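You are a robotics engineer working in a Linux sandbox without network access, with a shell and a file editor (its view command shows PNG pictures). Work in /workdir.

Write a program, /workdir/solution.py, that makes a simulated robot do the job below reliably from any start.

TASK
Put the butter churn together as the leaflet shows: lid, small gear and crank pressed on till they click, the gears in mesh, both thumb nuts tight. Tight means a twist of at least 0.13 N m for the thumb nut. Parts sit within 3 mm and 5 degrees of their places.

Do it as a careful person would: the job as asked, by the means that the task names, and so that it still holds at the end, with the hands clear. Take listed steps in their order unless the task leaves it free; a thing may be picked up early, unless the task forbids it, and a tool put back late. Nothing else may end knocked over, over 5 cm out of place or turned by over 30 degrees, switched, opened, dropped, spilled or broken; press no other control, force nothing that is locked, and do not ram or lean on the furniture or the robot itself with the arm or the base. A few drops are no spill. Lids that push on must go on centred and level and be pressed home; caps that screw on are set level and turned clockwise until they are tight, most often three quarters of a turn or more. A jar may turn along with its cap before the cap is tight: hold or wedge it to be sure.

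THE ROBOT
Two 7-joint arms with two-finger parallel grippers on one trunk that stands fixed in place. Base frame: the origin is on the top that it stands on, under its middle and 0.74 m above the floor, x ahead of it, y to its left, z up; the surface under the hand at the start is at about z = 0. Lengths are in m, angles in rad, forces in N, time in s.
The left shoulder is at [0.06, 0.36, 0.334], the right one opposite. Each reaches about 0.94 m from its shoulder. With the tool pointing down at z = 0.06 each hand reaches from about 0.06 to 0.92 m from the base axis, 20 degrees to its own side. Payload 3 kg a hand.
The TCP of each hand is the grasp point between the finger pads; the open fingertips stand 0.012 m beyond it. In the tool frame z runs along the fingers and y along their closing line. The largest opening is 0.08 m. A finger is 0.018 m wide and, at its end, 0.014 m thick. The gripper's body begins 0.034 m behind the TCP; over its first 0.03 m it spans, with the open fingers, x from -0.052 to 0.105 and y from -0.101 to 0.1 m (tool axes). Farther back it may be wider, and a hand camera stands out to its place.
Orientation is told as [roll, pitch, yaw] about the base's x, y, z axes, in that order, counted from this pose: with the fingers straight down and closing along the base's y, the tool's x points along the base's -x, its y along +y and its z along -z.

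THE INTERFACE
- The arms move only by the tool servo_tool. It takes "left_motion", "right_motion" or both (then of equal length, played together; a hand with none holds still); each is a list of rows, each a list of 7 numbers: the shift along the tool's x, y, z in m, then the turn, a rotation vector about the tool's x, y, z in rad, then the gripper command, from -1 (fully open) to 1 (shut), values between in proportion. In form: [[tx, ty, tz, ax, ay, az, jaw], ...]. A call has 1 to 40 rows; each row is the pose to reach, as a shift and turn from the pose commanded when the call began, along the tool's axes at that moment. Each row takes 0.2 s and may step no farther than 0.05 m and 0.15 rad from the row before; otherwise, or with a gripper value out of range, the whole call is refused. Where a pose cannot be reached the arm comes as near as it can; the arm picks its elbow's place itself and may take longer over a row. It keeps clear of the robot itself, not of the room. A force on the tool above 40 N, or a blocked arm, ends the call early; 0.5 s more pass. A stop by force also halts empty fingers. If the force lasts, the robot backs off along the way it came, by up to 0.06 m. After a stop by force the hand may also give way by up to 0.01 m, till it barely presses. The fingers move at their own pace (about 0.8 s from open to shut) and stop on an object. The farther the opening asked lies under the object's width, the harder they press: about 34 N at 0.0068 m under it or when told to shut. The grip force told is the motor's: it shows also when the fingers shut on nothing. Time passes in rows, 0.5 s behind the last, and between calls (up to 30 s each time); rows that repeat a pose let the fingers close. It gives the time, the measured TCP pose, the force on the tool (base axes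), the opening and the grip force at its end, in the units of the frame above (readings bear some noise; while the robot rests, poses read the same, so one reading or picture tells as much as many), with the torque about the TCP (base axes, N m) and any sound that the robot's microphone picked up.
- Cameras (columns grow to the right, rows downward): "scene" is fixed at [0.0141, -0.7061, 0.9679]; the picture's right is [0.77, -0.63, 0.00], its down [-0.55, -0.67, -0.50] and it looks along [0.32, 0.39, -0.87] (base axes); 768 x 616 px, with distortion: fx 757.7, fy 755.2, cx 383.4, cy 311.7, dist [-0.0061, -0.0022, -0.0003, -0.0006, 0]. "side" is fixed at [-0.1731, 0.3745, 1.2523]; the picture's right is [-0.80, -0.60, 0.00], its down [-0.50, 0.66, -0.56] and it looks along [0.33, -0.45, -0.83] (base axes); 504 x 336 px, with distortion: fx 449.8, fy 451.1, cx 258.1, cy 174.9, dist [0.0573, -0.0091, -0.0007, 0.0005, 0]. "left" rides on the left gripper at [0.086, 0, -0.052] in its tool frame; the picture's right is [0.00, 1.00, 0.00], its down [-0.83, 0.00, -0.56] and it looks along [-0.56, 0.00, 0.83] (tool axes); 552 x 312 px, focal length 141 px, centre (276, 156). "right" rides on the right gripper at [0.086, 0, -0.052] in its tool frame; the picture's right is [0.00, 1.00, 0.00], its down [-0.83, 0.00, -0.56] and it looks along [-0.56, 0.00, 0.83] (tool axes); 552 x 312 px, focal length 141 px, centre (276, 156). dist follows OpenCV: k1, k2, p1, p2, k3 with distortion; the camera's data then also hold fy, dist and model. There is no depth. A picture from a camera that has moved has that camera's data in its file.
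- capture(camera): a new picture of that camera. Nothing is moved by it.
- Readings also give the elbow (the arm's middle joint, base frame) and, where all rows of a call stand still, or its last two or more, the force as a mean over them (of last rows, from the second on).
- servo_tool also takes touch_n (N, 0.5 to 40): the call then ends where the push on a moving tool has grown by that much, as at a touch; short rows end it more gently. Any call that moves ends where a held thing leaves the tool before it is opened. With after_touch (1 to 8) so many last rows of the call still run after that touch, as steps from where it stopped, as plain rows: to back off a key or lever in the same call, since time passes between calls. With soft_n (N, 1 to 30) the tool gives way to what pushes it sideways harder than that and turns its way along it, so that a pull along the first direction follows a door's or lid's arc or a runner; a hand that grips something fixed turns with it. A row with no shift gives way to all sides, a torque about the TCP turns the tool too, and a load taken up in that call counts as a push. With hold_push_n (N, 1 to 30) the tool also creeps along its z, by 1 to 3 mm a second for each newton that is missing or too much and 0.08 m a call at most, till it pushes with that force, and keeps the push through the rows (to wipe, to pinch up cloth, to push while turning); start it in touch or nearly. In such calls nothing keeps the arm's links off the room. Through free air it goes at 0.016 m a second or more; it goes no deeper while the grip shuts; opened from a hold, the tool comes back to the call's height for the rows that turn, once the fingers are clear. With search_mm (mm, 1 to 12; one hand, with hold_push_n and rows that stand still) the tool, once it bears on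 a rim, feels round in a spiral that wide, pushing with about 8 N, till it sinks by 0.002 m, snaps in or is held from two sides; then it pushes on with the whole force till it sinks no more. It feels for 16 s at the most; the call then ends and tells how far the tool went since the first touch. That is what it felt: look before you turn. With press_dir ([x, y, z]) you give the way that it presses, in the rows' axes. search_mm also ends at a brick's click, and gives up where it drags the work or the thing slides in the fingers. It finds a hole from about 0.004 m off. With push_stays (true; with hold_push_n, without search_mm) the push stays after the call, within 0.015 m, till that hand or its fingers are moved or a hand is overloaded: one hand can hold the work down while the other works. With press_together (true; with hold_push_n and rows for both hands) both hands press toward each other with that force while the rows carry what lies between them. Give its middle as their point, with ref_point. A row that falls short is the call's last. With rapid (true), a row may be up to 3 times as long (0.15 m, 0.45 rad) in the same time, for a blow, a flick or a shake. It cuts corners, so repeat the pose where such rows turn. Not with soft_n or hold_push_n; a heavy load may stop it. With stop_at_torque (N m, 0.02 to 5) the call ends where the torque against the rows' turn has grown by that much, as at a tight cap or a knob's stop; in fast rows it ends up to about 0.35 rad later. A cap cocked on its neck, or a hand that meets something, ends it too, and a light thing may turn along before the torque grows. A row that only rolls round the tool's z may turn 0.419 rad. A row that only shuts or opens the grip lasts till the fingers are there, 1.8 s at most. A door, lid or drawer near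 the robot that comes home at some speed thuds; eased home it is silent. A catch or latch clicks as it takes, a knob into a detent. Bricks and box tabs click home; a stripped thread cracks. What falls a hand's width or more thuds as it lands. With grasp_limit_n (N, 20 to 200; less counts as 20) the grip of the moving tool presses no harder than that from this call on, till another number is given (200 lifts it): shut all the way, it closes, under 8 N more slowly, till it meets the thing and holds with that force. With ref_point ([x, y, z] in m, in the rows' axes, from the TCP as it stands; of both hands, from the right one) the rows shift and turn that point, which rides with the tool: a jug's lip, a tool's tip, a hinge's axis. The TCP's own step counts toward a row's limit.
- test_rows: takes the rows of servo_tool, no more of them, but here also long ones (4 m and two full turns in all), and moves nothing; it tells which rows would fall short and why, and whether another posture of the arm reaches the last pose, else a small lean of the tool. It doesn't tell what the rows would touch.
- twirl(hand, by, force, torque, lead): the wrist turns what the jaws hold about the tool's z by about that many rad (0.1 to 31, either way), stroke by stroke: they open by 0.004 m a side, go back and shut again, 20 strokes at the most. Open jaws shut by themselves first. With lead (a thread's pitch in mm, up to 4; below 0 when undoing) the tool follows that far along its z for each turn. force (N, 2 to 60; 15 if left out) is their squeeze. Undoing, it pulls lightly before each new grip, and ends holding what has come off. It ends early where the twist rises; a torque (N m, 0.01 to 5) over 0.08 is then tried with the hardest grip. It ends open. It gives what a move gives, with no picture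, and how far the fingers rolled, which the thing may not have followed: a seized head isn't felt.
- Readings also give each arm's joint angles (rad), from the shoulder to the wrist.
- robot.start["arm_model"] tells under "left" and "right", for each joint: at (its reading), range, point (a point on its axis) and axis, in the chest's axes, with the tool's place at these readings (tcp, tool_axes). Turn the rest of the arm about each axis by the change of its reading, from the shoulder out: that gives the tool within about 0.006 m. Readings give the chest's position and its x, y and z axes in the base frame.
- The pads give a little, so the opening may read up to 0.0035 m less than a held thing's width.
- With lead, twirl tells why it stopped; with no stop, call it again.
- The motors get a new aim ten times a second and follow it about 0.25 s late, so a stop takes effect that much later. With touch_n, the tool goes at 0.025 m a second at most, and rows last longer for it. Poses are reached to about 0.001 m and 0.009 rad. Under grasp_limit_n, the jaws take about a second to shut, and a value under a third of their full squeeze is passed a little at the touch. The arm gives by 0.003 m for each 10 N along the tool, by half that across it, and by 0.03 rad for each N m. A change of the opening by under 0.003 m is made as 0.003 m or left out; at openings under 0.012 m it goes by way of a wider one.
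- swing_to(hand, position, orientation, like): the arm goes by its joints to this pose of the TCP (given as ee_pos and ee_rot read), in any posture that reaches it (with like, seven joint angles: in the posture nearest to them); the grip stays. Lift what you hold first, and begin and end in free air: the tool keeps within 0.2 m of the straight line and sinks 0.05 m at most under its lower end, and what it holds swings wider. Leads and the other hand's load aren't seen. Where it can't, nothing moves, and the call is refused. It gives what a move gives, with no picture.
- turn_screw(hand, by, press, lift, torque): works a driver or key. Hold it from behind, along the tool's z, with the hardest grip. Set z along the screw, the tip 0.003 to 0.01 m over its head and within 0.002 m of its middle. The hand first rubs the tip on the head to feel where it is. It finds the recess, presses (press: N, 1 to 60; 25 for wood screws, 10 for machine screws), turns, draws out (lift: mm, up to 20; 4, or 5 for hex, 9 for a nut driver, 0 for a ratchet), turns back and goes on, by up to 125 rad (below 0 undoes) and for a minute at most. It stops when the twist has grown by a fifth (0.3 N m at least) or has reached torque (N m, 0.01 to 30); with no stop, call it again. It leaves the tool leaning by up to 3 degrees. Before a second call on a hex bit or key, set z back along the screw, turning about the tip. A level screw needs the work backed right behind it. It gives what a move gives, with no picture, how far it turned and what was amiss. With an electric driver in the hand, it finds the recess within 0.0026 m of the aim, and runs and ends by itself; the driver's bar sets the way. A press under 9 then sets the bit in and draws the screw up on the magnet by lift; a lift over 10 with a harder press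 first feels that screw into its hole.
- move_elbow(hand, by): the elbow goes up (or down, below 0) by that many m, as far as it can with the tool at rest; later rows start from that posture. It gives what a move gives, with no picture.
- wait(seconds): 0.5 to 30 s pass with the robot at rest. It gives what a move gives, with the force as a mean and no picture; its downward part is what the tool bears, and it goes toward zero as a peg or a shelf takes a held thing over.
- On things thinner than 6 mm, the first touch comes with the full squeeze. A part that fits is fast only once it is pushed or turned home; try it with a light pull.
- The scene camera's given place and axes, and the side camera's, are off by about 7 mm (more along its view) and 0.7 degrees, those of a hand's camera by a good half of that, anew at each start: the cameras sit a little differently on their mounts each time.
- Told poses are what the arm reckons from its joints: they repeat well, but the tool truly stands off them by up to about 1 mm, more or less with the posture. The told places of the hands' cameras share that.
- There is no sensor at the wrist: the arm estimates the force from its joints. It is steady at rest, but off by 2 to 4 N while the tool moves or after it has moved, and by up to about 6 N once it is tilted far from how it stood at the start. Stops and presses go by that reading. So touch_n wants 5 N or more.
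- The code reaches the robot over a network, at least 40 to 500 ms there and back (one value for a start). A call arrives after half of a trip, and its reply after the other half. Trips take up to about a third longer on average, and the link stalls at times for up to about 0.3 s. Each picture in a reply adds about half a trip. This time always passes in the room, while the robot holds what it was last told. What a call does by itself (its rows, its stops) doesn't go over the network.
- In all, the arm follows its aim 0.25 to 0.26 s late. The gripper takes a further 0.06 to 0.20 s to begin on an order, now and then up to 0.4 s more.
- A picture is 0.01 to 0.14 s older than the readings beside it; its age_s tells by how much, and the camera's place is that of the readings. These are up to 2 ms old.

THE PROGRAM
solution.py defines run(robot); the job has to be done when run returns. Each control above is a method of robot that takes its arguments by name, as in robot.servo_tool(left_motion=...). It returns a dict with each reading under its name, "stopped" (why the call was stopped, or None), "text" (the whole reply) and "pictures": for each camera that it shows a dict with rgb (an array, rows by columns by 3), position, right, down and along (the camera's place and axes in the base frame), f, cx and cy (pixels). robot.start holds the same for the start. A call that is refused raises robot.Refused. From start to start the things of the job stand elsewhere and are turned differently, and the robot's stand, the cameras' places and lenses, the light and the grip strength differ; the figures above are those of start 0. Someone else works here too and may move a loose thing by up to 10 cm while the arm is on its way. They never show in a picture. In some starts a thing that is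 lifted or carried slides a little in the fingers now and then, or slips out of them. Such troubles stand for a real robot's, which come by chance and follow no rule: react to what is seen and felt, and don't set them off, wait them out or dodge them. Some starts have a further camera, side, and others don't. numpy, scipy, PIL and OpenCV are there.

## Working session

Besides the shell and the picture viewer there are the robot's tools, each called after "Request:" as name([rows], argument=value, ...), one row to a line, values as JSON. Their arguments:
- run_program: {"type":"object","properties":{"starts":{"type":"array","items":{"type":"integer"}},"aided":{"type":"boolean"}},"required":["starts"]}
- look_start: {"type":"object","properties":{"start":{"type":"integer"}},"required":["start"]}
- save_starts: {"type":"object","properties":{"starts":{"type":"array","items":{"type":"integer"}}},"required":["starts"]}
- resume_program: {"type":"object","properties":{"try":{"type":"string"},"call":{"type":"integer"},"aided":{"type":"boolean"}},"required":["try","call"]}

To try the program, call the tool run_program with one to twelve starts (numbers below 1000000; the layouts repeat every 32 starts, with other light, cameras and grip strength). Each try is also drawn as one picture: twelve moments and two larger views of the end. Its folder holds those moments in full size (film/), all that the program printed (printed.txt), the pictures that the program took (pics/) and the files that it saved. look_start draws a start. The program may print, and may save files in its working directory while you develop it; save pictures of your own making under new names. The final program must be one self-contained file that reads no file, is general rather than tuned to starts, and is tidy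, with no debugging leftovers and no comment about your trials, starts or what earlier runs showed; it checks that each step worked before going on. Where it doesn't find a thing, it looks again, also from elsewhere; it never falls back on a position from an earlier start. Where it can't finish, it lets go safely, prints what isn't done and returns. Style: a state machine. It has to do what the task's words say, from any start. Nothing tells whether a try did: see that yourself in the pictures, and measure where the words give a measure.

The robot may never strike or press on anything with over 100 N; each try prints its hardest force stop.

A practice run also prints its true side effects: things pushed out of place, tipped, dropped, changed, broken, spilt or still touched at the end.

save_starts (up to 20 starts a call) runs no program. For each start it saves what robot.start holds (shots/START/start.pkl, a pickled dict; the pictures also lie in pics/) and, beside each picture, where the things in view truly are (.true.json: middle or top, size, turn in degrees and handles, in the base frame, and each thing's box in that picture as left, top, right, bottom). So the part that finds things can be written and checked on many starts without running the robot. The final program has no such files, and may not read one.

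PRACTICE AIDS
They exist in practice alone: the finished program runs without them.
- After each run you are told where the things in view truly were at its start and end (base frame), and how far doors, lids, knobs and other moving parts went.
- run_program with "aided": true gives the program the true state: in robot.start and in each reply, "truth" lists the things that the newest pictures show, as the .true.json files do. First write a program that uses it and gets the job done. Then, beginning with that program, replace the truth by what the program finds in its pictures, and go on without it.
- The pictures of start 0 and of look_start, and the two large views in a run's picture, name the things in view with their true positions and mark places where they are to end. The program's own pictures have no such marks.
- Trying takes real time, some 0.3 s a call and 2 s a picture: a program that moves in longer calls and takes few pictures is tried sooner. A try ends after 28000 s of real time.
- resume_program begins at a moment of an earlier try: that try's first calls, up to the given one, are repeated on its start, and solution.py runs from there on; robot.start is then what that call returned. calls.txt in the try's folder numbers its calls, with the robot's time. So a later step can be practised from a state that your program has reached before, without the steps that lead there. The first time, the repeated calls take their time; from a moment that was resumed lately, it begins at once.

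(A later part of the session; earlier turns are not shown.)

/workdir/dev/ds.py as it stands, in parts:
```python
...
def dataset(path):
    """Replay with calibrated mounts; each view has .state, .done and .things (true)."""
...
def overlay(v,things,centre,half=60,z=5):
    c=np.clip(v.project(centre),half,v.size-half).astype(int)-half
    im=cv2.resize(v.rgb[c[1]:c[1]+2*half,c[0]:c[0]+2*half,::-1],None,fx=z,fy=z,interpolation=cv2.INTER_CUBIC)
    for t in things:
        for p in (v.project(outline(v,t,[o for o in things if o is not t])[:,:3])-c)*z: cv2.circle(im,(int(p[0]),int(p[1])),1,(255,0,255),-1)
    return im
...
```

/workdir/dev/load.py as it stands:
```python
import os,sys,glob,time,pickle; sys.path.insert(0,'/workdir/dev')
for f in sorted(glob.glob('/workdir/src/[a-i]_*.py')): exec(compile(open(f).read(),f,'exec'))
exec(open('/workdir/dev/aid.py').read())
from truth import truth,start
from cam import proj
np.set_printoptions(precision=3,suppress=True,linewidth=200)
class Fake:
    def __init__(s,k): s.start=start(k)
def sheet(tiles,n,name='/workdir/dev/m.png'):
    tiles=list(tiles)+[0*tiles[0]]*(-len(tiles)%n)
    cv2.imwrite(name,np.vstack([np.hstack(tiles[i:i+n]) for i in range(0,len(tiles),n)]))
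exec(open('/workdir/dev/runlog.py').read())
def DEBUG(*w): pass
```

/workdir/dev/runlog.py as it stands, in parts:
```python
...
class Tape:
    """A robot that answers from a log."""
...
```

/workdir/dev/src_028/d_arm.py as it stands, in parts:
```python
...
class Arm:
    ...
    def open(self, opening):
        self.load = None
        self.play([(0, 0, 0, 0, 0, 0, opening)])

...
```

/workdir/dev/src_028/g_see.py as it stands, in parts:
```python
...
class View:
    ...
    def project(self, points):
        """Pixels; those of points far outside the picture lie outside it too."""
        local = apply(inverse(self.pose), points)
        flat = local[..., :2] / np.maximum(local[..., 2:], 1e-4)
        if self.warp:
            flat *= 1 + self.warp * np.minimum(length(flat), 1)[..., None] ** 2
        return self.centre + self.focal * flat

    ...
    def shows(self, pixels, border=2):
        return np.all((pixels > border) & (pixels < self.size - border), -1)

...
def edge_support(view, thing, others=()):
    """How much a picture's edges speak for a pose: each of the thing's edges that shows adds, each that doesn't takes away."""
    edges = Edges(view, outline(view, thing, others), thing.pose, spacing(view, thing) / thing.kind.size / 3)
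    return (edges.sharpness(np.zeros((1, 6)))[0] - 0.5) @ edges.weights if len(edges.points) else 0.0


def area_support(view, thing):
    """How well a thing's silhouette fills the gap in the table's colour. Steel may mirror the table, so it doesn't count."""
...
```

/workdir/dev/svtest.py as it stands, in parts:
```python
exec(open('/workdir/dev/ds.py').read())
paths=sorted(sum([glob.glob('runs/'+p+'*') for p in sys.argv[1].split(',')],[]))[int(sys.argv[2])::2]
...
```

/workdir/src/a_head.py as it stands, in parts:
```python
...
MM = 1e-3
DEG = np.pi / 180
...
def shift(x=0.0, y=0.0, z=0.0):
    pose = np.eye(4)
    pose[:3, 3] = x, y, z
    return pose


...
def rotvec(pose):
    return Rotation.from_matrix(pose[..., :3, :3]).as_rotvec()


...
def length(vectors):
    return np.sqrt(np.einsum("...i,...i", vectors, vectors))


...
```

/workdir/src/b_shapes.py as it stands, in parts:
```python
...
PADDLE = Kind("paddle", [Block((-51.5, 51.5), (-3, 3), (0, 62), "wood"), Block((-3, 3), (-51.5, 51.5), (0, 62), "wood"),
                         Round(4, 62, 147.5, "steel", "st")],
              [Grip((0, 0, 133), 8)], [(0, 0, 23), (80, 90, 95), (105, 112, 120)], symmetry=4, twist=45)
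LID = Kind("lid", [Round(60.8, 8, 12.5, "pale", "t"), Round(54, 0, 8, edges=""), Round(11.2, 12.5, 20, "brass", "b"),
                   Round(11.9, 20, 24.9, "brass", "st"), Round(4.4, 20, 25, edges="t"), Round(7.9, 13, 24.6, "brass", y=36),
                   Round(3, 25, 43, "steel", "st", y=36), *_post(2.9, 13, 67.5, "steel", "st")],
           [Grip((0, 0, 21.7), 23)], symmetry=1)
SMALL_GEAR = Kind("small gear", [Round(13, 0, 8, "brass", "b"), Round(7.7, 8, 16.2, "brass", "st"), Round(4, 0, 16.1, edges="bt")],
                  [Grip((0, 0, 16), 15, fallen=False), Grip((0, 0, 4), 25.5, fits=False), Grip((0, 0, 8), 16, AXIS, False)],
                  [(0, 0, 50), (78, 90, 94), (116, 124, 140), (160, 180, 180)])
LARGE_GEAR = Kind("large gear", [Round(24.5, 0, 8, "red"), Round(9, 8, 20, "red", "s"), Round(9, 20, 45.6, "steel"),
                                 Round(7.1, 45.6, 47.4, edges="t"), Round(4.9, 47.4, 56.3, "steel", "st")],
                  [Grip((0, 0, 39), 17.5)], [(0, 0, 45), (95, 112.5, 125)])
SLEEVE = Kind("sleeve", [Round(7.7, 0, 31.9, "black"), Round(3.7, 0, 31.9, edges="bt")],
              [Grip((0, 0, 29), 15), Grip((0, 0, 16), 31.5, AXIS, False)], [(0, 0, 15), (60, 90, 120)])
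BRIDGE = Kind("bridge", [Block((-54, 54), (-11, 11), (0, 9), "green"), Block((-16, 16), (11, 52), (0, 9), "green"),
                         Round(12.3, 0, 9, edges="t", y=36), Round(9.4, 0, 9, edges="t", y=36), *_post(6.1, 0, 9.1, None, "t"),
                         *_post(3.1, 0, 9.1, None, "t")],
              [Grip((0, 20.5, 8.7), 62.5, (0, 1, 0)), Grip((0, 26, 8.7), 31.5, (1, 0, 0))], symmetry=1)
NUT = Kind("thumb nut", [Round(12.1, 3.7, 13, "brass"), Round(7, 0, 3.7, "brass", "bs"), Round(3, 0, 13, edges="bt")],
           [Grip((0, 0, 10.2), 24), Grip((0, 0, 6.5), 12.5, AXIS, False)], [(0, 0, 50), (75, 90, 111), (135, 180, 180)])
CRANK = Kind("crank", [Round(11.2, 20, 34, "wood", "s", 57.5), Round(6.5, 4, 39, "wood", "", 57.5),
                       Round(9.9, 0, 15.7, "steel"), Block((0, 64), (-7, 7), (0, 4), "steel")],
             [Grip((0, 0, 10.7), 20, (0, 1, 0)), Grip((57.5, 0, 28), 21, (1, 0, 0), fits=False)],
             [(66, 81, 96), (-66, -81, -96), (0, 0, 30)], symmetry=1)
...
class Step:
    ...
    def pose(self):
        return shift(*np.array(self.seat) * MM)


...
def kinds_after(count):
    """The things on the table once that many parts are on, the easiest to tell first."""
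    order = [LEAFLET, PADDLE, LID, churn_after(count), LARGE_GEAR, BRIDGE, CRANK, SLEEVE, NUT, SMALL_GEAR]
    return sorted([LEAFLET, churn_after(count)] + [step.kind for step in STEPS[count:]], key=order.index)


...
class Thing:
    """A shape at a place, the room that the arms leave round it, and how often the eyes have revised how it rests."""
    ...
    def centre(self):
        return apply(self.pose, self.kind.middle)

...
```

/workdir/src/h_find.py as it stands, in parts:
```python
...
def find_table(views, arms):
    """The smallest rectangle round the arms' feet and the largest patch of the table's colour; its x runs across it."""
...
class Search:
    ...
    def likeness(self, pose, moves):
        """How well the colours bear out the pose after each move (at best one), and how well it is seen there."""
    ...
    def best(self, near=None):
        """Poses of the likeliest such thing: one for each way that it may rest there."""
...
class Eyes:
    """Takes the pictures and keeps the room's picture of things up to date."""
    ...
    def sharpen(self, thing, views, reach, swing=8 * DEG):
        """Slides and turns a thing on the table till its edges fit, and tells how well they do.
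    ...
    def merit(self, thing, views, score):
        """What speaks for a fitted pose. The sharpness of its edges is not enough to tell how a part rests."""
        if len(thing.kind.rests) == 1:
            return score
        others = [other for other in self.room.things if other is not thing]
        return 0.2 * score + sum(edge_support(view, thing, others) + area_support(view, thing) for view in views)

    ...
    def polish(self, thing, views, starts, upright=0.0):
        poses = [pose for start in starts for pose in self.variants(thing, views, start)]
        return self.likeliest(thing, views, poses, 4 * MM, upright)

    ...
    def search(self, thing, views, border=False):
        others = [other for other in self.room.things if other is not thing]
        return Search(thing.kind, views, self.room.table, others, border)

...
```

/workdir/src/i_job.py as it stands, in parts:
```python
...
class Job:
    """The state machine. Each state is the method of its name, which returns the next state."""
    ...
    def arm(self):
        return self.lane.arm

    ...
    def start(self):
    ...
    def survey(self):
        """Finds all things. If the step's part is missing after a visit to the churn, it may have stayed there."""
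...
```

Request:
run_program(starts=[117,169,194,202,209,210], aided=true)

```text
start 117: the program ran to its end; ended at 1799 s after 1001 calls; force stops 0; side effects: none; picture: runs/029_start117/film.png
truly, at the start (base frame, m): butter churn jar middle [0.249, -0.204, 0.063], turned 41.0 degrees; maple paddle middle [0.208, 0.084, 0.074], turned 35.0 degrees; large gear middle [0.104, 0.164, 0.029], turned -51.0 degrees; gear bridge middle [0.4, -0.28, 0.005], turned -65.0 degrees; black sleeve middle [0.107, -0.163, 0.016], turned 66.0 degrees; black sleeve middle [0.088, -0.025, 0.016], turned 156.0 degrees; butter churn lid middle [0.341, -0.074, 0.034], turned 137.0 degrees; small gear middle [0.173, -0.02, 0.008], turned -148.0 degrees; thumb nut middle [0.295, -0.327, 0.007], turned -143.0 degrees; thumb nut middle [0.523, -0.32, 0.007], turned 37.0 degrees; butter churn crank middle [0.381, -0.432, 0.012], turned -93.0 degrees; butter churn leaflet middle [0.549, 0.067, 0.133], turned -42.0 degrees
truly, at the end (base frame, m): butter churn jar middle [0.254, -0.199, 0.063], turned 33.0 degrees; maple paddle middle [0.254, -0.199, 0.082], turned -69.0 degrees; large gear middle [0.283, -0.178, 0.171], turned -15.0 degrees; gear bridge middle [0.271, -0.187, 0.167], turned -53.0 degrees; black sleeve middle [0.279, -0.233, 0.146], turned 49.0 degrees; black sleeve middle [0.229, -0.165, 0.146], turned -140.0 degrees; butter churn lid middle [0.254, -0.199, 0.151], turned -53.0 degrees; small gear middle [0.254, -0.199, 0.151], turned -113.0 degrees; thumb nut middle [0.279, -0.233, 0.178], turned 151.0 degrees; thumb nut middle [0.229, -0.165, 0.178], turned -40.0 degrees; butter churn crank middle [0.26, -0.195, 0.209], turned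 -143.0 degrees
pick: the bridge is no longer held as it was taken
recover: the bridge is no longer held as it was taken
stage: the thumb nut is no longer held as it was taken
pick: the thumb nut is no longer held as it was taken
pick: the thumb nut is no longer held as it was taken
The butter churn is put together.
[calls 1001 sim 1799 real 4559 cpu 303]

start 169: the program ran to its end; ended at 1412 s after 826 calls; force stops 0; side effects: none; picture: runs/029_start169/film.png
truly, at the start (base frame, m): butter churn jar middle [0.426, -0.183, 0.063], turned 172.0 degrees; maple paddle middle [0.494, -0.01, 0.074], turned -91.0 degrees; large gear middle [0.318, 0.014, 0.029], turned -174.0 degrees; gear bridge middle [0.321, -0.36, 0.005], turned -90.0 degrees; black sleeve middle [0.356, -0.052, 0.016], turned 45.0 degrees; black sleeve middle [0.282, -0.116, 0.016], turned 131.0 degrees; butter churn lid middle [0.339, -0.601, 0.034], turned 4.0 degrees; small gear middle [0.288, -0.247, 0.008], turned -101.0 degrees; thumb nut middle [0.525, -0.608, 0.007], turned -50.0 degrees; thumb nut middle [0.181, -0.366, 0.007], turned -128.0 degrees; butter churn crank middle [0.395, -0.389, 0.012], turned -89.0 degrees; butter churn leaflet middle [0.663, -0.216, 0.133], turned -89.0 degrees
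truly, at the end (base frame, m): butter churn jar middle [0.421, -0.172, 0.063], turned 165.0 degrees; maple paddle middle [0.421, -0.173, 0.082], turned 176.0 degrees; large gear middle [0.387, -0.183, 0.171], turned -144.0 degrees; gear bridge middle [0.402, -0.178, 0.167], turned 109.0 degrees; black sleeve middle [0.407, -0.133, 0.146], turned 26.0 degrees; black sleeve middle [0.435, -0.212, 0.146], turned 113.0 degrees; butter churn lid middle [0.421, -0.172, 0.151], turned 109.0 degrees; small gear middle [0.421, -0.173, 0.151], turned -124.0 degrees; thumb nut middle [0.407, -0.132, 0.178], turned 10.0 degrees; thumb nut middle [0.435, -0.212, 0.178], turned -6.0 degrees; butter churn crank middle [0.377, -0.155, 0.208], turned 109.0 degrees
pick: the paddle is no longer held as it was taken
aim: the bridge is no longer held as it was taken
recover: the bridge is no longer held as it was taken
stage: the crank is no longer held as it was taken
stage: the crank is no longer held as it was taken
The butter churn is put together.
[calls 826 sim 1412 real 3795 cpu 239]

start 194: the program ran to its end; ended at 1009 s after 555 calls; force stops 0; side effects: none; picture: runs/029_start194/film.png
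truly, at the start (base frame, m): butter churn jar middle [0.407, -0.254, 0.063], turned -91.0 degrees; maple paddle middle [0.473, -0.063, 0.074], turned -100.0 degrees; large gear middle [0.49, 0.085, 0.029], turned -143.0 degrees; gear bridge middle [0.231, -0.346, 0.005], turned -51.0 degrees; black sleeve middle [0.269, -0.031, 0.016], turned -109.0 degrees; black sleeve middle [0.271, 0.017, 0.016], turned -50.0 degrees; butter churn lid middle [0.218, -0.168, 0.034], turned 79.0 degrees; small gear middle [0.345, -0.106, 0.008], turned 160.0 degrees; thumb nut middle [0.333, -0.528, 0.007], turned -143.0 degrees; thumb nut middle [0.606, -0.459, 0.007], turned 58.0 degrees; butter churn crank middle [0.409, -0.423, 0.012], turned -116.0 degrees; butter churn leaflet middle [0.677, -0.182, 0.133], turned -90.0 degrees
truly, at the end (base frame, m): butter churn jar middle [0.403, -0.275, 0.063], turned -95.0 degrees; maple paddle middle [0.404, -0.275, 0.082], turned -108.0 degrees; large gear middle [0.369, -0.282, 0.171], turned -141.0 degrees; gear bridge middle [0.385, -0.28, 0.166], turned 102.0 degrees; black sleeve middle [0.395, -0.234, 0.146], turned -120.0 degrees; black sleeve middle [0.413, -0.317, 0.146], turned -61.0 degrees; butter churn lid middle [0.404, -0.275, 0.151], turned 102.0 degrees; small gear middle [0.404, -0.275, 0.151], turned 156.0 degrees; thumb nut middle [0.413, -0.316, 0.178], turned -45.0 degrees; thumb nut middle [0.396, -0.234, 0.178], turned -150.0 degrees; butter churn crank middle [0.384, -0.258, 0.208], turned 58.0 degrees
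The butter churn is put together.
[calls 555 sim 1009 real 2843 cpu 135]

start 202: the program ran to its end; ended at 1625 s after 969 calls; force stops 0; side effects: none; picture: runs/029_start202/film.png
truly, at the start (base frame, m): butter churn jar middle [0.288, -0.206, 0.063], turned -132.0 degrees; maple paddle middle [0.454, -0.134, 0.074], turned -2.0 degrees; large gear middle [0.565, 0.18, 0.029], turned -24.0 degrees; gear bridge middle [0.349, -0.366, 0.005], turned -94.0 degrees; black sleeve middle [0.341, 0.025, 0.016], turned -54.0 degrees; black sleeve middle [0.456, 0.026, 0.016], turned 6.0 degrees; butter churn lid middle [0.501, -0.375, 0.034], turned -95.0 degrees; small gear middle [0.315, -0.067, 0.008], turned -142.0 degrees; thumb nut middle [0.557, -0.516, 0.007], turned -9.0 degrees; thumb nut middle [0.305, -0.552, 0.007], turned -57.0 degrees; butter churn crank middle [0.258, -0.468, 0.012], turned 104.0 degrees; butter churn leaflet middle [0.692, -0.154, 0.133], turned -89.0 degrees
truly, at the end (base frame, m): butter churn jar middle [0.33, -0.206, 0.063], turned 177.0 degrees; maple paddle middle [0.331, -0.207, 0.082], turned -83.0 degrees; large gear middle [0.365, -0.22, 0.171], turned -86.0 degrees; gear bridge middle [0.35, -0.214, 0.166], turned -110.0 degrees; black sleeve middle [0.345, -0.167, 0.146], turned -124.0 degrees; black sleeve middle [0.316, -0.246, 0.146], turned -113.0 degrees; butter churn lid middle [0.331, -0.206, 0.151], turned -110.0 degrees; small gear middle [0.331, -0.207, 0.151], turned 39.0 degrees; thumb nut middle [0.317, -0.246, 0.178], turned 106.0 degrees; thumb nut middle [0.346, -0.167, 0.178], turned 109.0 degrees; butter churn crank middle [0.339, -0.234, 0.208], turned -151.0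 degrees
pick: the lid is no longer held as it was taken
pick: the small gear is no longer held as it was taken
pick: the large gear is no longer held as it was taken
pick: the thumb nut is no longer held as it was taken
The butter churn is put together.
[calls 969 sim 1625 real 4301 cpu 287]

start 209: the program ran to its end; ended at 1275 s after 696 calls; force stops 0; side effects: none; picture: runs/029_start209/film.png
truly, at the start (base frame, m): butter churn jar middle [0.302, -0.15, 0.063], turned -164.0 degrees; maple paddle middle [0.54, 0.019, 0.074], turned 111.0 degrees; large gear middle [0.425, 0.266, 0.029], turned 108.0 degrees; gear bridge middle [0.202, -0.33, 0.005], turned -79.0 degrees; black sleeve middle [0.286, 0.058, 0.016], turned -120.0 degrees; black sleeve middle [0.32, 0.018, 0.016], turned 87.0 degrees; butter churn lid middle [0.388, -0.393, 0.034], turned -98.0 degrees; small gear middle [0.434, -0.066, 0.008], turned -88.0 degrees; thumb nut middle [0.263, -0.519, 0.007], turned -49.0 degrees; thumb nut middle [0.262, -0.462, 0.007], turned -59.0 degrees; butter churn crank middle [0.46, -0.563, 0.012], turned -142.0 degrees; butter churn leaflet middle [0.613, -0.276, 0.133], turned -91.0 degrees
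truly, at the end (base frame, m): butter churn jar middle [0.297, -0.14, 0.063], turned -173.0 degrees; maple paddle middle [0.297, -0.139, 0.082], turned 37.0 degrees; large gear middle [0.316, -0.108, 0.171], turned 99.0 degrees; gear bridge middle [0.307, -0.122, 0.166], turned -31.0 degrees; black sleeve middle [0.26, -0.118, 0.146], turned -104.0 degrees; black sleeve middle [0.332, -0.161, 0.146], turned 99.0 degrees; butter churn lid middle [0.297, -0.14, 0.151], turned -31.0 degrees; small gear middle [0.297, -0.139, 0.151], turned -154.0 degrees; thumb nut middle [0.333, -0.161, 0.178], turned 162.0 degrees; thumb nut middle [0.261, -0.118, 0.178], turned 162.0 degrees; butter churn crank middle [0.337, -0.088, 0.208], turned 44.0 degrees
plan: the sleeve was not found
The butter churn is put together.
[calls 696 sim 1275 real 3594 cpu 260]

start 210: the program ran to its end; ended at 1506 s after 900 calls; force stops 0; side effects: none; picture: runs/029_start210/film.png
truly, at the start (base frame, m): butter churn jar middle [0.234, -0.173, 0.063], turned 33.0 degrees; maple paddle middle [0.368, -0.057, 0.074], turned -48.0 degrees; large gear middle [0.179, 0.04, 0.029], turned -30.0 degrees; gear bridge middle [0.417, -0.358, 0.005], turned -69.0 degrees; black sleeve middle [0.442, -0.225, 0.016], turned 120.0 degrees; black sleeve middle [0.03, 0.079, 0.016], turned -64.0 degrees; butter churn lid middle [0.646, -0.314, 0.034], turned 170.0 degrees; small gear middle [0.139, -0.082, 0.008], turned -5.0 degrees; thumb nut middle [0.569, -0.537, 0.007], turned -12.0 degrees; thumb nut middle [0.423, -0.477, 0.007], turned 128.0 degrees; butter churn crank middle [0.573, -0.458, 0.012], turned 144.0 degrees; butter churn leaflet middle [0.586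, 0.021, 0.133], turned -45.0 degrees
truly, at the end (base frame, m): butter churn jar middle [0.238, -0.18, 0.063], turned 27.0 degrees; maple paddle middle [0.238, -0.18, 0.082], turned -89.0 degrees; large gear middle [0.266, -0.158, 0.171], turned -59.0 degrees; gear bridge middle [0.254, -0.168, 0.167], turned -51.0 degrees; black sleeve middle [0.265, -0.212, 0.146], turned 107.0 degrees; black sleeve middle [0.212, -0.148, 0.146], turned -114.0 degrees; butter churn lid middle [0.238, -0.18, 0.151], turned -51.0 degrees; thumb nut middle [0.212, -0.148, 0.178], turned 138.0 degrees; thumb nut middle [0.265, -0.213, 0.178], turned 171.0 degrees; butter churn crank middle [0.276, -0.131, 0.208], turned 69.0 degrees
pick: the thumb nut is no longer held as it was taken
stage: the thumb nut is no longer held as it was taken
The butter churn is put together.
[calls 900 sim 1506 real 3775 cpu 234]
```

```bash
cd /workdir; export OMP_NUM_THREADS=1; python dev/show.py runs/029_start202 "track,stroke" | grep TIGHTEN | sed 's/.*<TIGHTEN/<TIGHTEN/; s/stroke/\n s/g' | cut -c1-90 | paste - - | cut -c1-200; echo; python dev/show.py runs/029_start209 "polish,survey" 0 110 | cut -c1-1500
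```

```text
<TIGHTEN c486 t855> track True [0.3 1.6] -54.9; 	 s 3.7 False 0.07 23.5 187.5; track True [-1.9  0.4] -56.5; 
 s 7.3 False -0.02 24.0 186.7; track True [-0.2 -0.7] -56.6; 	 s 11.0 True -0.01 23.5 186.9; track True [0.4 0.6] -56.7; 
 s 11.3 False 0.07 24.0 187.7; track True [ 1.8 -1.2] -56.9; 	 s 14.9 False -0.01 23.8 186.0; track True [-0.8 -0.1] -59.9; 
 s 18.6 False 0.01 23.8 187.0; track True [-0.8 -0.4] -60.5; 	 s 22.2 False -0.08 23.5 186.4; track True [0.3 1. ] -60.4; 
 s 25.9 False -0.05 24.0 187.7; track True [ 0.2 -0.8] -60.4; 	 s 27.5 True 0.02 23.5 187.4; track True [-0.1 -2. ] -60.9; 
 s 27.8 False -0.01 24.0 186.9; track True [-0.2  0.1] -61.1; 	 s 31.4 False 0.02 23.5 187.1; track True [-0.4 -0.4] -61.9; 
 s 33.1 False 0.01 24.0 186.9; track True [-0.2 -2.6] -62.9; 	 s 33.4 False 0.1 23.5 187.4; track True [-0.2  0.1] -63.0; 
 s 33.7 False -0.08 23.5 187.2; track True [-0.1  0.1] -63.3; 	 s 34.0 False -0.02 23.5 187.1; track True [-0.5 -0.2] -64.0; 
 s 34.3 False -0.07 23.5 186.9; track True [0.1 0.3] -64.2; 	 s 34.6 False 0.07 23.5 187.7; track True [ 0.  -0.9] -64.7; 
 s 34.9 False -0.07 23.5 187.2; track True [-0.1 -0.6] -64.9; 	 s 35.3 False 0.02 23.5 187.2; track True [-0.8 -1.2] -66.1; 
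 s 35.6 False 0.0 24.0 187.3; track True [ 2.1 -2.9] -70.2; 	 s 35.9 False 0.2 23.5 186.1; track True [ 0.4 -1.2] -74.5; 
 s 36.0 False 0.21 23.5 187.1; track True [ 1.2 -1.5] -79.3; 	 s 36.2 False 0.21 23.5 187.8; track True [ 1.6 -0.4] -86.8; 
 s 36.3 False 0.29 23.5 187.0; <CHECK c638 t1089> track True [ 0.1 -0.6] -88.0;	<TIGHTEN c783 t1322> track True [-1.  -0.8] -87.8; 
 s 4.4 False 0.01 23.5 186.3; track True [1.4 0.8] -88.2; 	 s 8.7 False 0.0 23.8 186.2; track True [1.8 0.4] -89.0; 
 s 8.8 True 0.02 24.0 187.2; track True [-0.6 -1. ] -89.2; 	 s 9.2 False -0.04 24.0 186.5; track True [0.7 0.9] -89.9; 
 s 13.5 False -0.02 24.0 186.3; track True [0.9 0.4] -89.7; 	 s 13.8 True 0.02 23.8 186.6; track True [-0.1 -0.9] -90.2; 
 s 14.2 False -0.1 23.5 187.3; track True [0.9 1.2] -91.3; 	 s 18.5 False 0.05 23.8 185.9; track True [1.6 0.5] -91.8; 
 s 22.9 False -0.01 24.0 185.5; track True [2.2 0.4] -93.2; 	 s 25.1 True 0.01 23.5 186.2; track True [-0.   0.8] -93.5; 
 s 25.4 False -0.2 24.0 187.0; track True [0.7 0.7] -94.2; 	 s 29.8 False -0.02 23.5 185.9; track True [3.1 0.3] -97.2; 
 s 32.9 False -0.02 24.0 185.9; track True [2.2 1.1] -98.5; 	 s 33.2 False -0.1 23.5 186.7; track True [1.  0.4] -99.5; 
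 s 33.5 False -0.03 23.5 186.1; track True [0.5 0.3] -99.8; 	 s 33.8 False 0.02 23.5 186.4; track True [0.1 0.3] -99.8; 
 s 34.1 False 0.02 23.5 185.3; track True [ 0.2 -0.1] -100.4; 	 s 34.4 False 0.0 23.5 185.4; track True [0.6 1.1] -102.6; 
 s 34.8 False 0.15 24.0 185.9; track True [1.5 0.6] -105.5; 	 s 35.1 False 0.21 23.5 184.5; track True [-0.2  0.3] -106.4; 
 s 35.2 False 0.27 23.5 185.0; track True [ 0.8 -0. ] -106.8; 	 s 35.3 False 0.32 23.8 185.3; <CHECK c915 t1529> track True [0.4 0.4] -108.3;

 <START c0 t0>
 <SURVEY c0 t0> polish leaflet [(36, 1.09)]; polish paddle [(0, 2.17), (112, -0.47), (90, -0.48)]; polish lid [(0, 1.22), (0, 1.07), (0, 1.06), (0, 1.05)]; polish churn [(0, 0.99)]; polish large gear [(0, 1.73), (112, -0.92)]; polish bridge [(0, 1.06)]; polish crank [(81, 1.89)]; polish sleeve [(0, -0.4), (90, -2.3), (90, -2.31), (90, -2.32)]; polish sleeve [(0, -0.4), (90, -2.3), (90, -2.31), (90, -2.32)]; polish sleeve [(0, -0.4), (90, -2.3), (90, -2.31), (90, -2.32)]; polish sleeve [(0, -0.4), (90, -2.3), (90, -2.31), (90, -2.32)]; polish thumb nut [(180, 3.84), (0, 3.7), (90, 2.64), (90, 2.61)]; polish thumb nut [(180, 2.89), (0, 1.84), (90, 0.87), (90, 0.84)]; polish small gear [(180, 2.54), (124, 2.08), (124, 2.0), (124, 1.99)]; polish sleeve [(0, -3.27), (90, -8.66), (90, -8.85), (90, -8.89)]; polish sleeve [(0, -3.27), (90, -8.66), (90, -8.85), (90, -8.89)]; polish sleeve [(0, -3.27), (90, -8.66), (90, -8.85), (90, -8.89)]; polish sleeve [(0, -3.27), (90, -8.66), (90, -8.85), (90, -8.89)]; survey ['sleeve', 'sleeve'] ;
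 <PLAN0 c85 t199> <PICK c85 t199> polish paddle [(112, 0.05)]; polish paddle [(112, -0.07), (90, -0.36)]; <AIM c98 t253> <SEAT c104 t261> <CHECK c105 t270> polish churn [(0, 1.24)];
 <PLAN1 c109 t274> <PICK c109 t274>
```

```bash
cd /workdir; export OMP_NUM_THREADS=1; cat dev/t34.py; python dev/t34.py 029 5 2>&1 | cut -c1-220
```

```text
import sys,glob,numpy as np
sys.path.insert(0,'/workdir/dev')
from show import entries
w=lambda a:(a+180)%360-180
for path in sorted(sum([glob.glob('runs/'+p+'*') for p in sys.argv[1].split(',')],[])):
    rows=[]; prev=None; free=[]
    for n,name,kw,r in entries(path):
        if name=='note':
            if r[1]=='state':
                if rows and r[2]!='TIGHTEN':
                    tw=[x[1] for x in rows[:-4]]
                    print(path[-8:],s,'free',np.round([np.mean(tw),np.std(tw),np.max(tw)],2) if tw else '', '|'.join(f' {a} tw{b} nut{c} jar{d} F{e} g{f} ' for a,b,c,d,e,f in rows[-int(sys.argv[2]):])); rows=[]
                st=r[2]
            if r[1]=='push': F=r[2]
            if r[1]=='stroke':
                if cur and prev: rows.append((r[2],r[4],round(w(cur[0]-cur[1]-prev[0]+prev[1])),round(w(cur[1]-prev[1])),F,gf))
                prev=cur
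        elif name!='capture':
            s='left' if 'left_motion' in kw or kw.get('hand')=='left' else 'right'
            p=np.array(r[s+'_ee_pos']); T=r.get('truth') or []
            if r[s+'_grip_force']>5: gf=round(r[s+'_grip_force'])
            nut=[t for t in T if t['name']=='thumb nut' and np.linalg.norm(t['centre']-p)<0.03]; br=[t for t in T if t['name']=='gear bridge']
            cur=(nut[0]['yaw'],br[0]['yaw']) if nut and br else None
start117 left free [0.  0.  0.1]  35.9 tw0.02 nut-19 jar0 F21 g32 | 36.2 tw0.03 nut-19 jar0 F20 g32 | 36.6 tw0.19 nut-15 jar0 F18 g32 | 36.9 tw0.26 nut-11 jar-1 F19 g32 | 37.0 tw0.3 nut-1 jar0 F18 g32 
start169 right free [0.  0.  0.1]  37.2 tw0.03 nut-18 jar-1 F20 g33 | 37.6 tw0.15 nut-15 jar-2 F19 g33 | 37.9 tw0.2 nut-7 jar-3 F16 g33 | 38.0 tw0.13 nut0 jar-2 F15 g33 | 38.4 tw0.31 nut-4 jar-2 F14 g33 
start169 right free [0.  0.  0.1]  36.1 tw-0.02 nut-20 jar0 F19 g33 | 36.5 tw0.03 nut-19 jar0 F19 g33 | 36.8 tw0.2 nut-17 jar0 F19 g33 | 36.9 tw0.29 nut-5 jar0 F20 g33 | 37.1 tw0.2 nut0 jar0 F16 g34 
start194 right free [0.  0.  0.1]  34.7 tw0.1 nut-21 jar1 F22 g39 | 35.1 tw0.18 nut-13 jar-4 F20 g39 | 35.4 tw0.27 nut-10 jar0 F18 g39 | 35.5 tw0.19 nut0 jar-2 F15 g39 | 35.8 tw0.35 nut-1 jar-1 F13 g39 
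start194 right free [-0.   0.   0.1]  35.0 tw0.05 nut-18 jar-1 F19 g38 | 35.4 tw0.02 nut-18 jar0 F21 g39 | 35.7 tw0.15 nut-10 jar-1 F19 g39 | 36.0 tw0.39 nut-13 jar-1 F18 g39 | 36.1 tw0.25 nut-1 jar0 F18 g38 
start202 left free [-0.   0.1  0.1]  35.6 tw0.0 nut-14 jar-4 F16 g44 | 35.9 tw0.2 nut-3 jar-4 F12 g44 | 36.0 tw0.21 nut-1 jar-5 F15 g44 | 36.2 tw0.21 nut1 jar-8 F17 g44 | 36.3 tw0.29 nut-5 jar-1 F15 g44 
start202 right free [-0.   0.1  0.1]  34.4 tw0.0 nut-14 jar-2 F23 g44 | 34.8 tw0.15 nut-9 jar-3 F19 g44 | 35.1 tw0.21 nut0 jar-1 F16 g44 | 35.2 tw0.27 nut-1 jar0 F19 g44 | 35.3 tw0.32 nut0 jar-2 F21 g44 
start209 right free [0.  0.  0.1]  33.9 tw0.04 nut-18 jar0 F19 g45 | 34.3 tw0.03 nut-19 jar1 F17 g45 | 34.6 tw0.06 nut-10 jar0 F16 g46 | 34.9 tw0.26 nut-15 jar1 F18 g45 | 35.0 tw0.32 nut-5 jar0 F19 g45 
start209 right free [0.  0.1 0.1]  35.6 tw0.03 nut-20 jar0 F18 g45 | 35.9 tw0.17 nut-15 jar-2 F18 g46 | 36.2 tw-0.02 nut-2 jar-2 F18 g45 | 36.5 tw0.22 nut-8 jar-2 F16 g46 | 36.6 tw0.33 nut-3 jar-2 F17 g45 
start210 left free [-0.   0.   0.1]  35.7 tw-0.01 nut-15 jar-2 F19 g38 | 36.0 tw0.07 nut-16 jar-1 F16 g38 | 36.3 tw0.25 nut-13 jar-2 F16 g38 | 36.5 tw0.24 nut-3 jar-2 F16 g38 | 36.6 tw0.25 nut-1 jar-1 F14 g38 
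start210 left free [0. 0. 0.]  36.7 tw-0.03 nut-19 jar0 F17 g38 | 37.0 tw0.03 nut-20 jar1 F16 g38 | 37.3 tw0.22 nut-18 jar0 F19 g38 | 37.5 tw0.23 nut-4 jar-1 F15 g38 | 37.6 tw0.3 nut-4 jar0 F15 g38 
```

```bash
cd /workdir; export OMP_NUM_THREADS=1; cat dev/svtest.py; cat > /tmp/a.py <<'E'
exec(open('/workdir/dev/ds.py').read())
job=Job(Tape('runs/029_start209')); job.start()
def DEBUG(*w):
    if w[0]=='mounts': print([((m[:3,3]/MM).round(1),(rotvec(m)/DEG).round(2)) for m in w[1]])
F=Eyes.find
def find(self,kinds):
    print('mount at find',[((a.mount[:3,3]/MM).round(1),(rotvec(a.mount)/DEG).round(2)) for a in self.room.arms])
    m=F(self,kinds)
    tiles=[]
    for xy in ((0.286,0.058),(0.263,-0.519)):
        k=SLEEVE if xy[1]>0 else NUT
        t=Thing(k,shift(*xy)); s=self.sharpen(t,self.views,4*MM); print(k.name,t.pose[:2,3],s)
        for v in sorted(self.views,key=lambda v:length(v.pose[:3,3]-t.centre)):
            if v.shows(v.project(t.centre)):
                print('  ',v.arm.name,round(length(v.pose[:3,3]-t.centre),2),round(edge_support(v,t),2),round(area_support(v,t),2))
                if len(tiles)<16: tiles.append(overlay(v,[t],t.centre,16,6))
    sheet(tiles,8); raise End
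Eyes.find=find
try: job.survey()
except End: pass
E
timeout 500 python /tmp/a.py; python dev/show.py runs/029_start209 "polish,survey" 230 330 | grep SURVEY | cut -c1-700
```

```text
exec(open('/workdir/dev/ds.py').read())
paths=sorted(sum([glob.glob('runs/'+p+'*') for p in sys.argv[1].split(',')],[]))[int(sys.argv[2])::2]
for path in paths:
    try: R=dataset(path)
    except End: continue
    n1=[e[0] for e in R.log if e[1]=='note' and e[3][1]=='state' and e[3][2]=='PLAN'][:1]
    if not n1: continue
    V=[v for v in R.views if v.n<=n1[0]]; E=R.eyes; E.views=V; R.room.table=find_table(E.first+V,R.arms); T={}
    for v in V:
        for t in v.truth or []: T[(t['name'],tuple(np.round(t['centre'],2)))]=true_thing(t)
    if not T: continue
    churn=churn_after(0); t0=time.time(); P={}
    def DEBUG(*w):
        if w[0]=='polish': P.setdefault(w[1],[]).append(eval(w[2]))
    missing=E.find([LEAFLET,PADDLE,LID,churn,LARGE_GEAR,BRIDGE,CRANK,SLEEVE,SLEEVE,NUT,NUT,SMALL_GEAR]); out=f'{path[5:8]}_{path[14:]} v{len(V)} {time.time()-t0:.0f}s {[k.name for k in missing] or ""}'
    for th in R.room.things:
        k=JAR if th.kind is churn else th.kind; c=[t for t in T.values() if t.kind is k]
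        e=min([length((t.centre-th.centre)[:2]) for t in c],default=9)
        if k is not LEAFLET and (e>0.004 or not th.upright): out+=f' !{k.name} e{e*1e3:.0f} t{tilt(th.pose)/DEG:.0f}'
        if k in (NUT,SMALL_GEAR):
            true=min([t for t in T.values() if t.kind in (NUT,SMALL_GEAR)],key=lambda t:length(t.centre-th.centre)).kind; m=[]; pose=th.pose
            for th.kind in (SMALL_GEAR,NUT):
                th.pose=shift(*pose[:2,3]); s=E.sharpen(th,V,4*MM); m.append((s,E.merit(th,V,s)))
            th.kind,th.pose=k,pose
            out+=f' {true.name[-4:]}({m[0][0]-m[1][0]:+.2f} {m[0][1]-m[1][1]:+.2f})'
    print(out,flush=True); del R,V,E
mount at find [(array([4.2, 0.8, 4.8]), array([0., 0., 0.])), (array([-1.5, -0.1, -3.7]), array([0., 0., 0.]))]
sleeve [0.3 0.1] 0.9670377634165118
   right 0.36 0.34 -0.12
   right 0.44 0.07 -0.19
   left 0.47 0.56 -0.13
   left 0.54 0.48 -0.1
   right 0.55 0.12 -0.17
   right 0.65 0.2 -0.26
   right 0.74 0.23 -0.15
   right 0.77 -0.19 -0.6
   right 0.87 -0.01 -0.12
   right 1.03 -0.06 -0.01
thumb nut [ 0.3 -0.5] 1.2559128027226838
   right 0.38 0.18 -0.04
   right 0.41 0.77 0.11
   right 0.43 0.3 0.01
   right 0.46 0.93 0.19
   right 0.53 0.25 0.02
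   right 0.54 0.34 0.06
   right 0.65 0.0 0.01
   left 0.96 0.16 0.02
   left 1.04 0.17 0.01
```

View /workdir/dev/m.png

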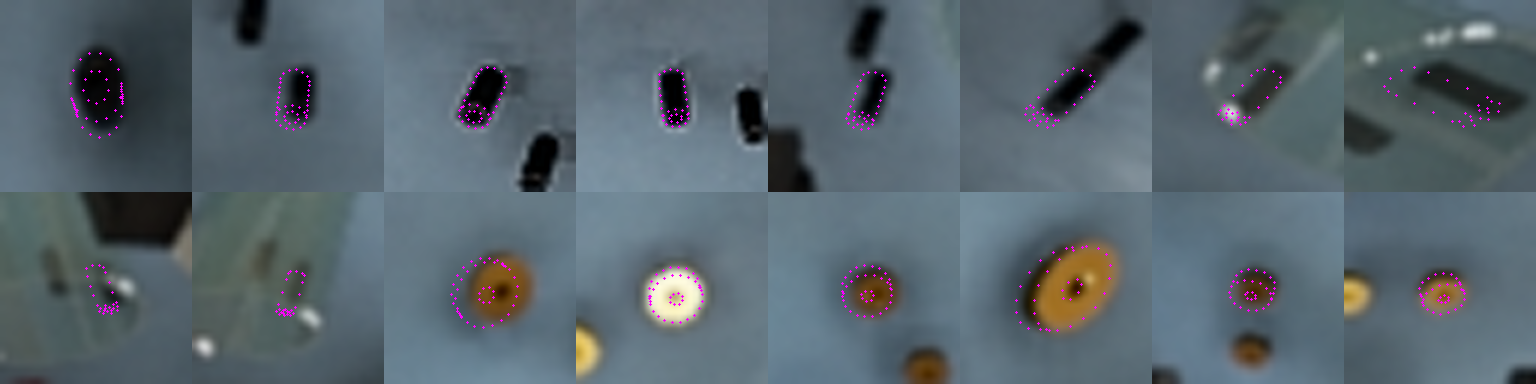

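```bash
cd /workdir; export OMP_NUM_THREADS=1; cat > dev/phantom.py <<'E'
exec(open('/workdir/dev/ds.py').read())
paths=sorted(sum([glob.glob('runs/'+p+'*') for p in sys.argv[1].split(',')],[]))[int(sys.argv[2])::2]
for path in paths:
    R=dataset(path)
    n1=[e[0] for e in R.log if e[1]=='note' and e[3][1]=='state' and e[3][2]=='PLAN'][:1]
    V=[v for v in R.views if v.n<=n1[0]]; E=R.eyes; E.views=V; R.room.table=find_table(E.first+V,R.arms); E.FOUND=-99
    E.find(kinds_after(0)); out=f'{path[5:8]}_{path[14:]} v{len(V)}'
    def desc(th):
        s=E.sharpen(th,V,2*MM); l=E.search(th,V).likeness(th.pose,np.eye(4)[None])[0][0]
        return f'({E.merit(th,V,s):.1f} {s:.2f} {l:.2f})'
    for th in R.room.things:
        if th.kind in (SLEEVE,NUT,SMALL_GEAR): out+=' '+th.kind.name[-2:]+desc(th)
    out+=' |'
    for k in (PADDLE,LID,LARGE_GEAR,BRIDGE,CRANK,SLEEVE,NUT):
        for b in (False,True):
            th=Thing(k,np.eye(4)); f=E.search(th,V,b).best()
            if f: E.polish(th,V,f,E.UPRIGHT); out+=' '+k.name+'b'*b+desc(th)+str((th.centre[:2]*100).round().astype(int)); break
    print(out,flush=True); del R,V,E
E
timeout 570 python dev/phantom.py 027,028,029 0 > /tmp/p0 2>&1 & timeout 570 python dev/phantom.py 027,028,029 1 > /tmp/p1 2>&1; wait; cat /tmp/p0 /tmp/p1
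```

```text
027_132 v9 ve(3.6 1.57 0.86) ve(3.6 1.51 0.83) ut(5.1 1.82 0.90) ut(5.0 1.72 0.90) ar(3.2 1.37 0.73) | crank(0.0 0.00 0.32)[73  0]
027_148 v9 ve(3.2 1.49 0.85) ve(3.1 1.42 0.83) ut(8.1 1.62 0.86) ar(4.2 1.45 0.81) ut(6.5 1.82 0.87) | crankb(1.6 1.02 0.07)[ 18 -59] sleeve(-1.3 0.27 0.35)[3 5] thumb nutb(1.1 0.67 0.00)[ 92 -47]
027_156 v10 ve(2.7 1.47 0.73) ve(1.8 1.35 0.73) ut(7.0 1.77 0.84) ar(3.4 1.19 0.71) ut(4.5 1.83 0.72) | sleeve(-0.2 0.35 0.19)[67 21]
028_111 v10 ve(0.9 1.07 0.77) ve(0.7 1.05 0.73) ut(3.7 1.25 0.89) ut(4.3 1.44 0.79) ar(1.8 1.22 0.71) | paddleb(-0.4 0.27 0.19)[65  9] crank(0.2 0.40 0.41)[61  5]
028_161 v10 ve(3.0 1.48 0.80) ve(1.8 1.35 0.72) ar(5.5 1.47 0.81) ut(5.8 1.83 0.80) ut(7.0 1.78 0.55) | bridgeb(0.0 0.00 0.09)[-34 -11] crankb(0.5 0.00 0.14)[ 39 -80] sleeve(-1.3 0.25 0.24)[4 5]
028_174 v10 ve(3.4 1.52 0.84) ve(2.9 1.44 0.83) ut(6.5 1.75 0.84) ar(3.9 1.49 0.70) ut(5.2 1.70 0.70) |
029_117 v10 ve(1.2 1.22 0.59) ve(-1.4 0.30 0.27) ar(3.2 1.32 0.79) ut(5.7 1.35 0.81) ut(4.2 1.42 0.78) | crankb(1.7 0.92 0.05)[ 18 -59] sleeve(2.6 1.52 0.46)[ 11 -16] thumb nutb(0.4 0.41 -0.01)[ 7 62]
029_194 v9 ve(2.4 1.48 0.82) ve(2.1 1.50 0.80) ut(5.3 1.76 0.91) ar(3.6 1.32 0.80) ut(5.0 1.53 0.76) | crank(0.2 0.00 0.31)[73  2] sleeve(0.0 0.00 0.28)[70  4]
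029_209 v35 ve(3.7 1.12 0.85) ve(5.2 1.27 0.85) ut(21.7 1.63 0.83) ar(12.5 1.19 0.79) ut(20.7 1.61 0.74) | crank(0.6 0.00 0.38)[67 -7] sleeve(2.4 0.39 0.09)[64 -7]
027_144 v10 ve(3.0 1.45 0.81) ve(4.0 1.42 0.79) ut(7.9 1.69 0.94) ut(7.8 1.67 0.94) ar(2.7 1.43 0.82) | crank(0.1 0.00 0.39)[66  2] sleeve(-0.1 0.33 0.15)[74  4]
027_155 v10 ve(3.9 1.37 0.84) ve(2.0 1.34 0.72) ut(5.8 1.71 0.90) ut(5.8 1.48 0.87) ar(3.2 1.28 0.82) | crank(0.0 0.00 0.30)[64 -9] sleeve(-0.4 0.00 0.25)[72 -7]
027_159 v30 ve(10.0 1.29 0.89) ve(9.2 1.31 0.87) ar(14.1 1.26 0.85) ut(16.0 1.51 0.86) ut(21.6 1.67 0.86) | paddleb(-2.4 0.33 0.06)[ -1 -55] crankb(-0.4 0.44 0.15)[ -2 -12]
028_117 v10 ve(1.3 1.22 0.59) ve(-1.2 0.31 0.47) ar(3.1 1.32 0.76) ut(5.3 1.28 0.80) ut(4.0 1.38 0.79) | crankb(1.7 0.93 0.05)[ 18 -59] sleeve(2.5 1.51 0.48)[ 11 -16] thumb nutb(0.5 0.48 0.01)[ 6 60]
028_169 v9 ve(3.5 1.51 0.83) ve(4.1 1.65 0.80) ar(4.2 1.45 0.87) ut(5.0 1.68 0.86) ut(4.7 1.66 0.83) | crank(0.1 0.00 0.31)[71  0]
028_186 v10 ve(2.7 1.30 0.82) ve(3.8 1.20 0.68) ut(6.8 1.61 0.87) ut(5.2 1.53 0.84) ar(4.4 1.37 0.75) | bridgeb(0.5 0.49 0.05)[-30  14] crankb(1.0 0.74 0.05)[ 37 -77] sleeve(-0.7 0.48 0.19)[7 3] thumb nutb(0.4 0.55 0.04)[17 56]
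029_169 v9 ve(3.6 1.51 0.82) ve(4.2 1.65 0.79) ar(4.2 1.45 0.87) ut(5.1 1.73 0.86) ut(4.8 1.70 0.83) | crank(-0.0 0.00 0.31)[71  0]
029_202 v9 ve(3.8 1.61 0.82) ve(4.4 1.61 0.81) ut(8.2 1.76 0.94) ut(5.9 1.66 0.83) ar(2.6 1.24 0.74) | sleeve(-0.0 0.00 0.21)[76  7]
029_210 v8 ve(1.7 1.27 0.85) ve(1.5 1.08 0.54) ut(3.0 1.57 0.83) ar(0.9 1.10 0.82) ut(4.5 1.75 0.68) | crankb(0.3 0.00 0.18)[-18 -23] sleeve(-0.7 0.38 0.26)[3 6] thumb nutb(0.1 0.40 -0.02)[13 54]
```

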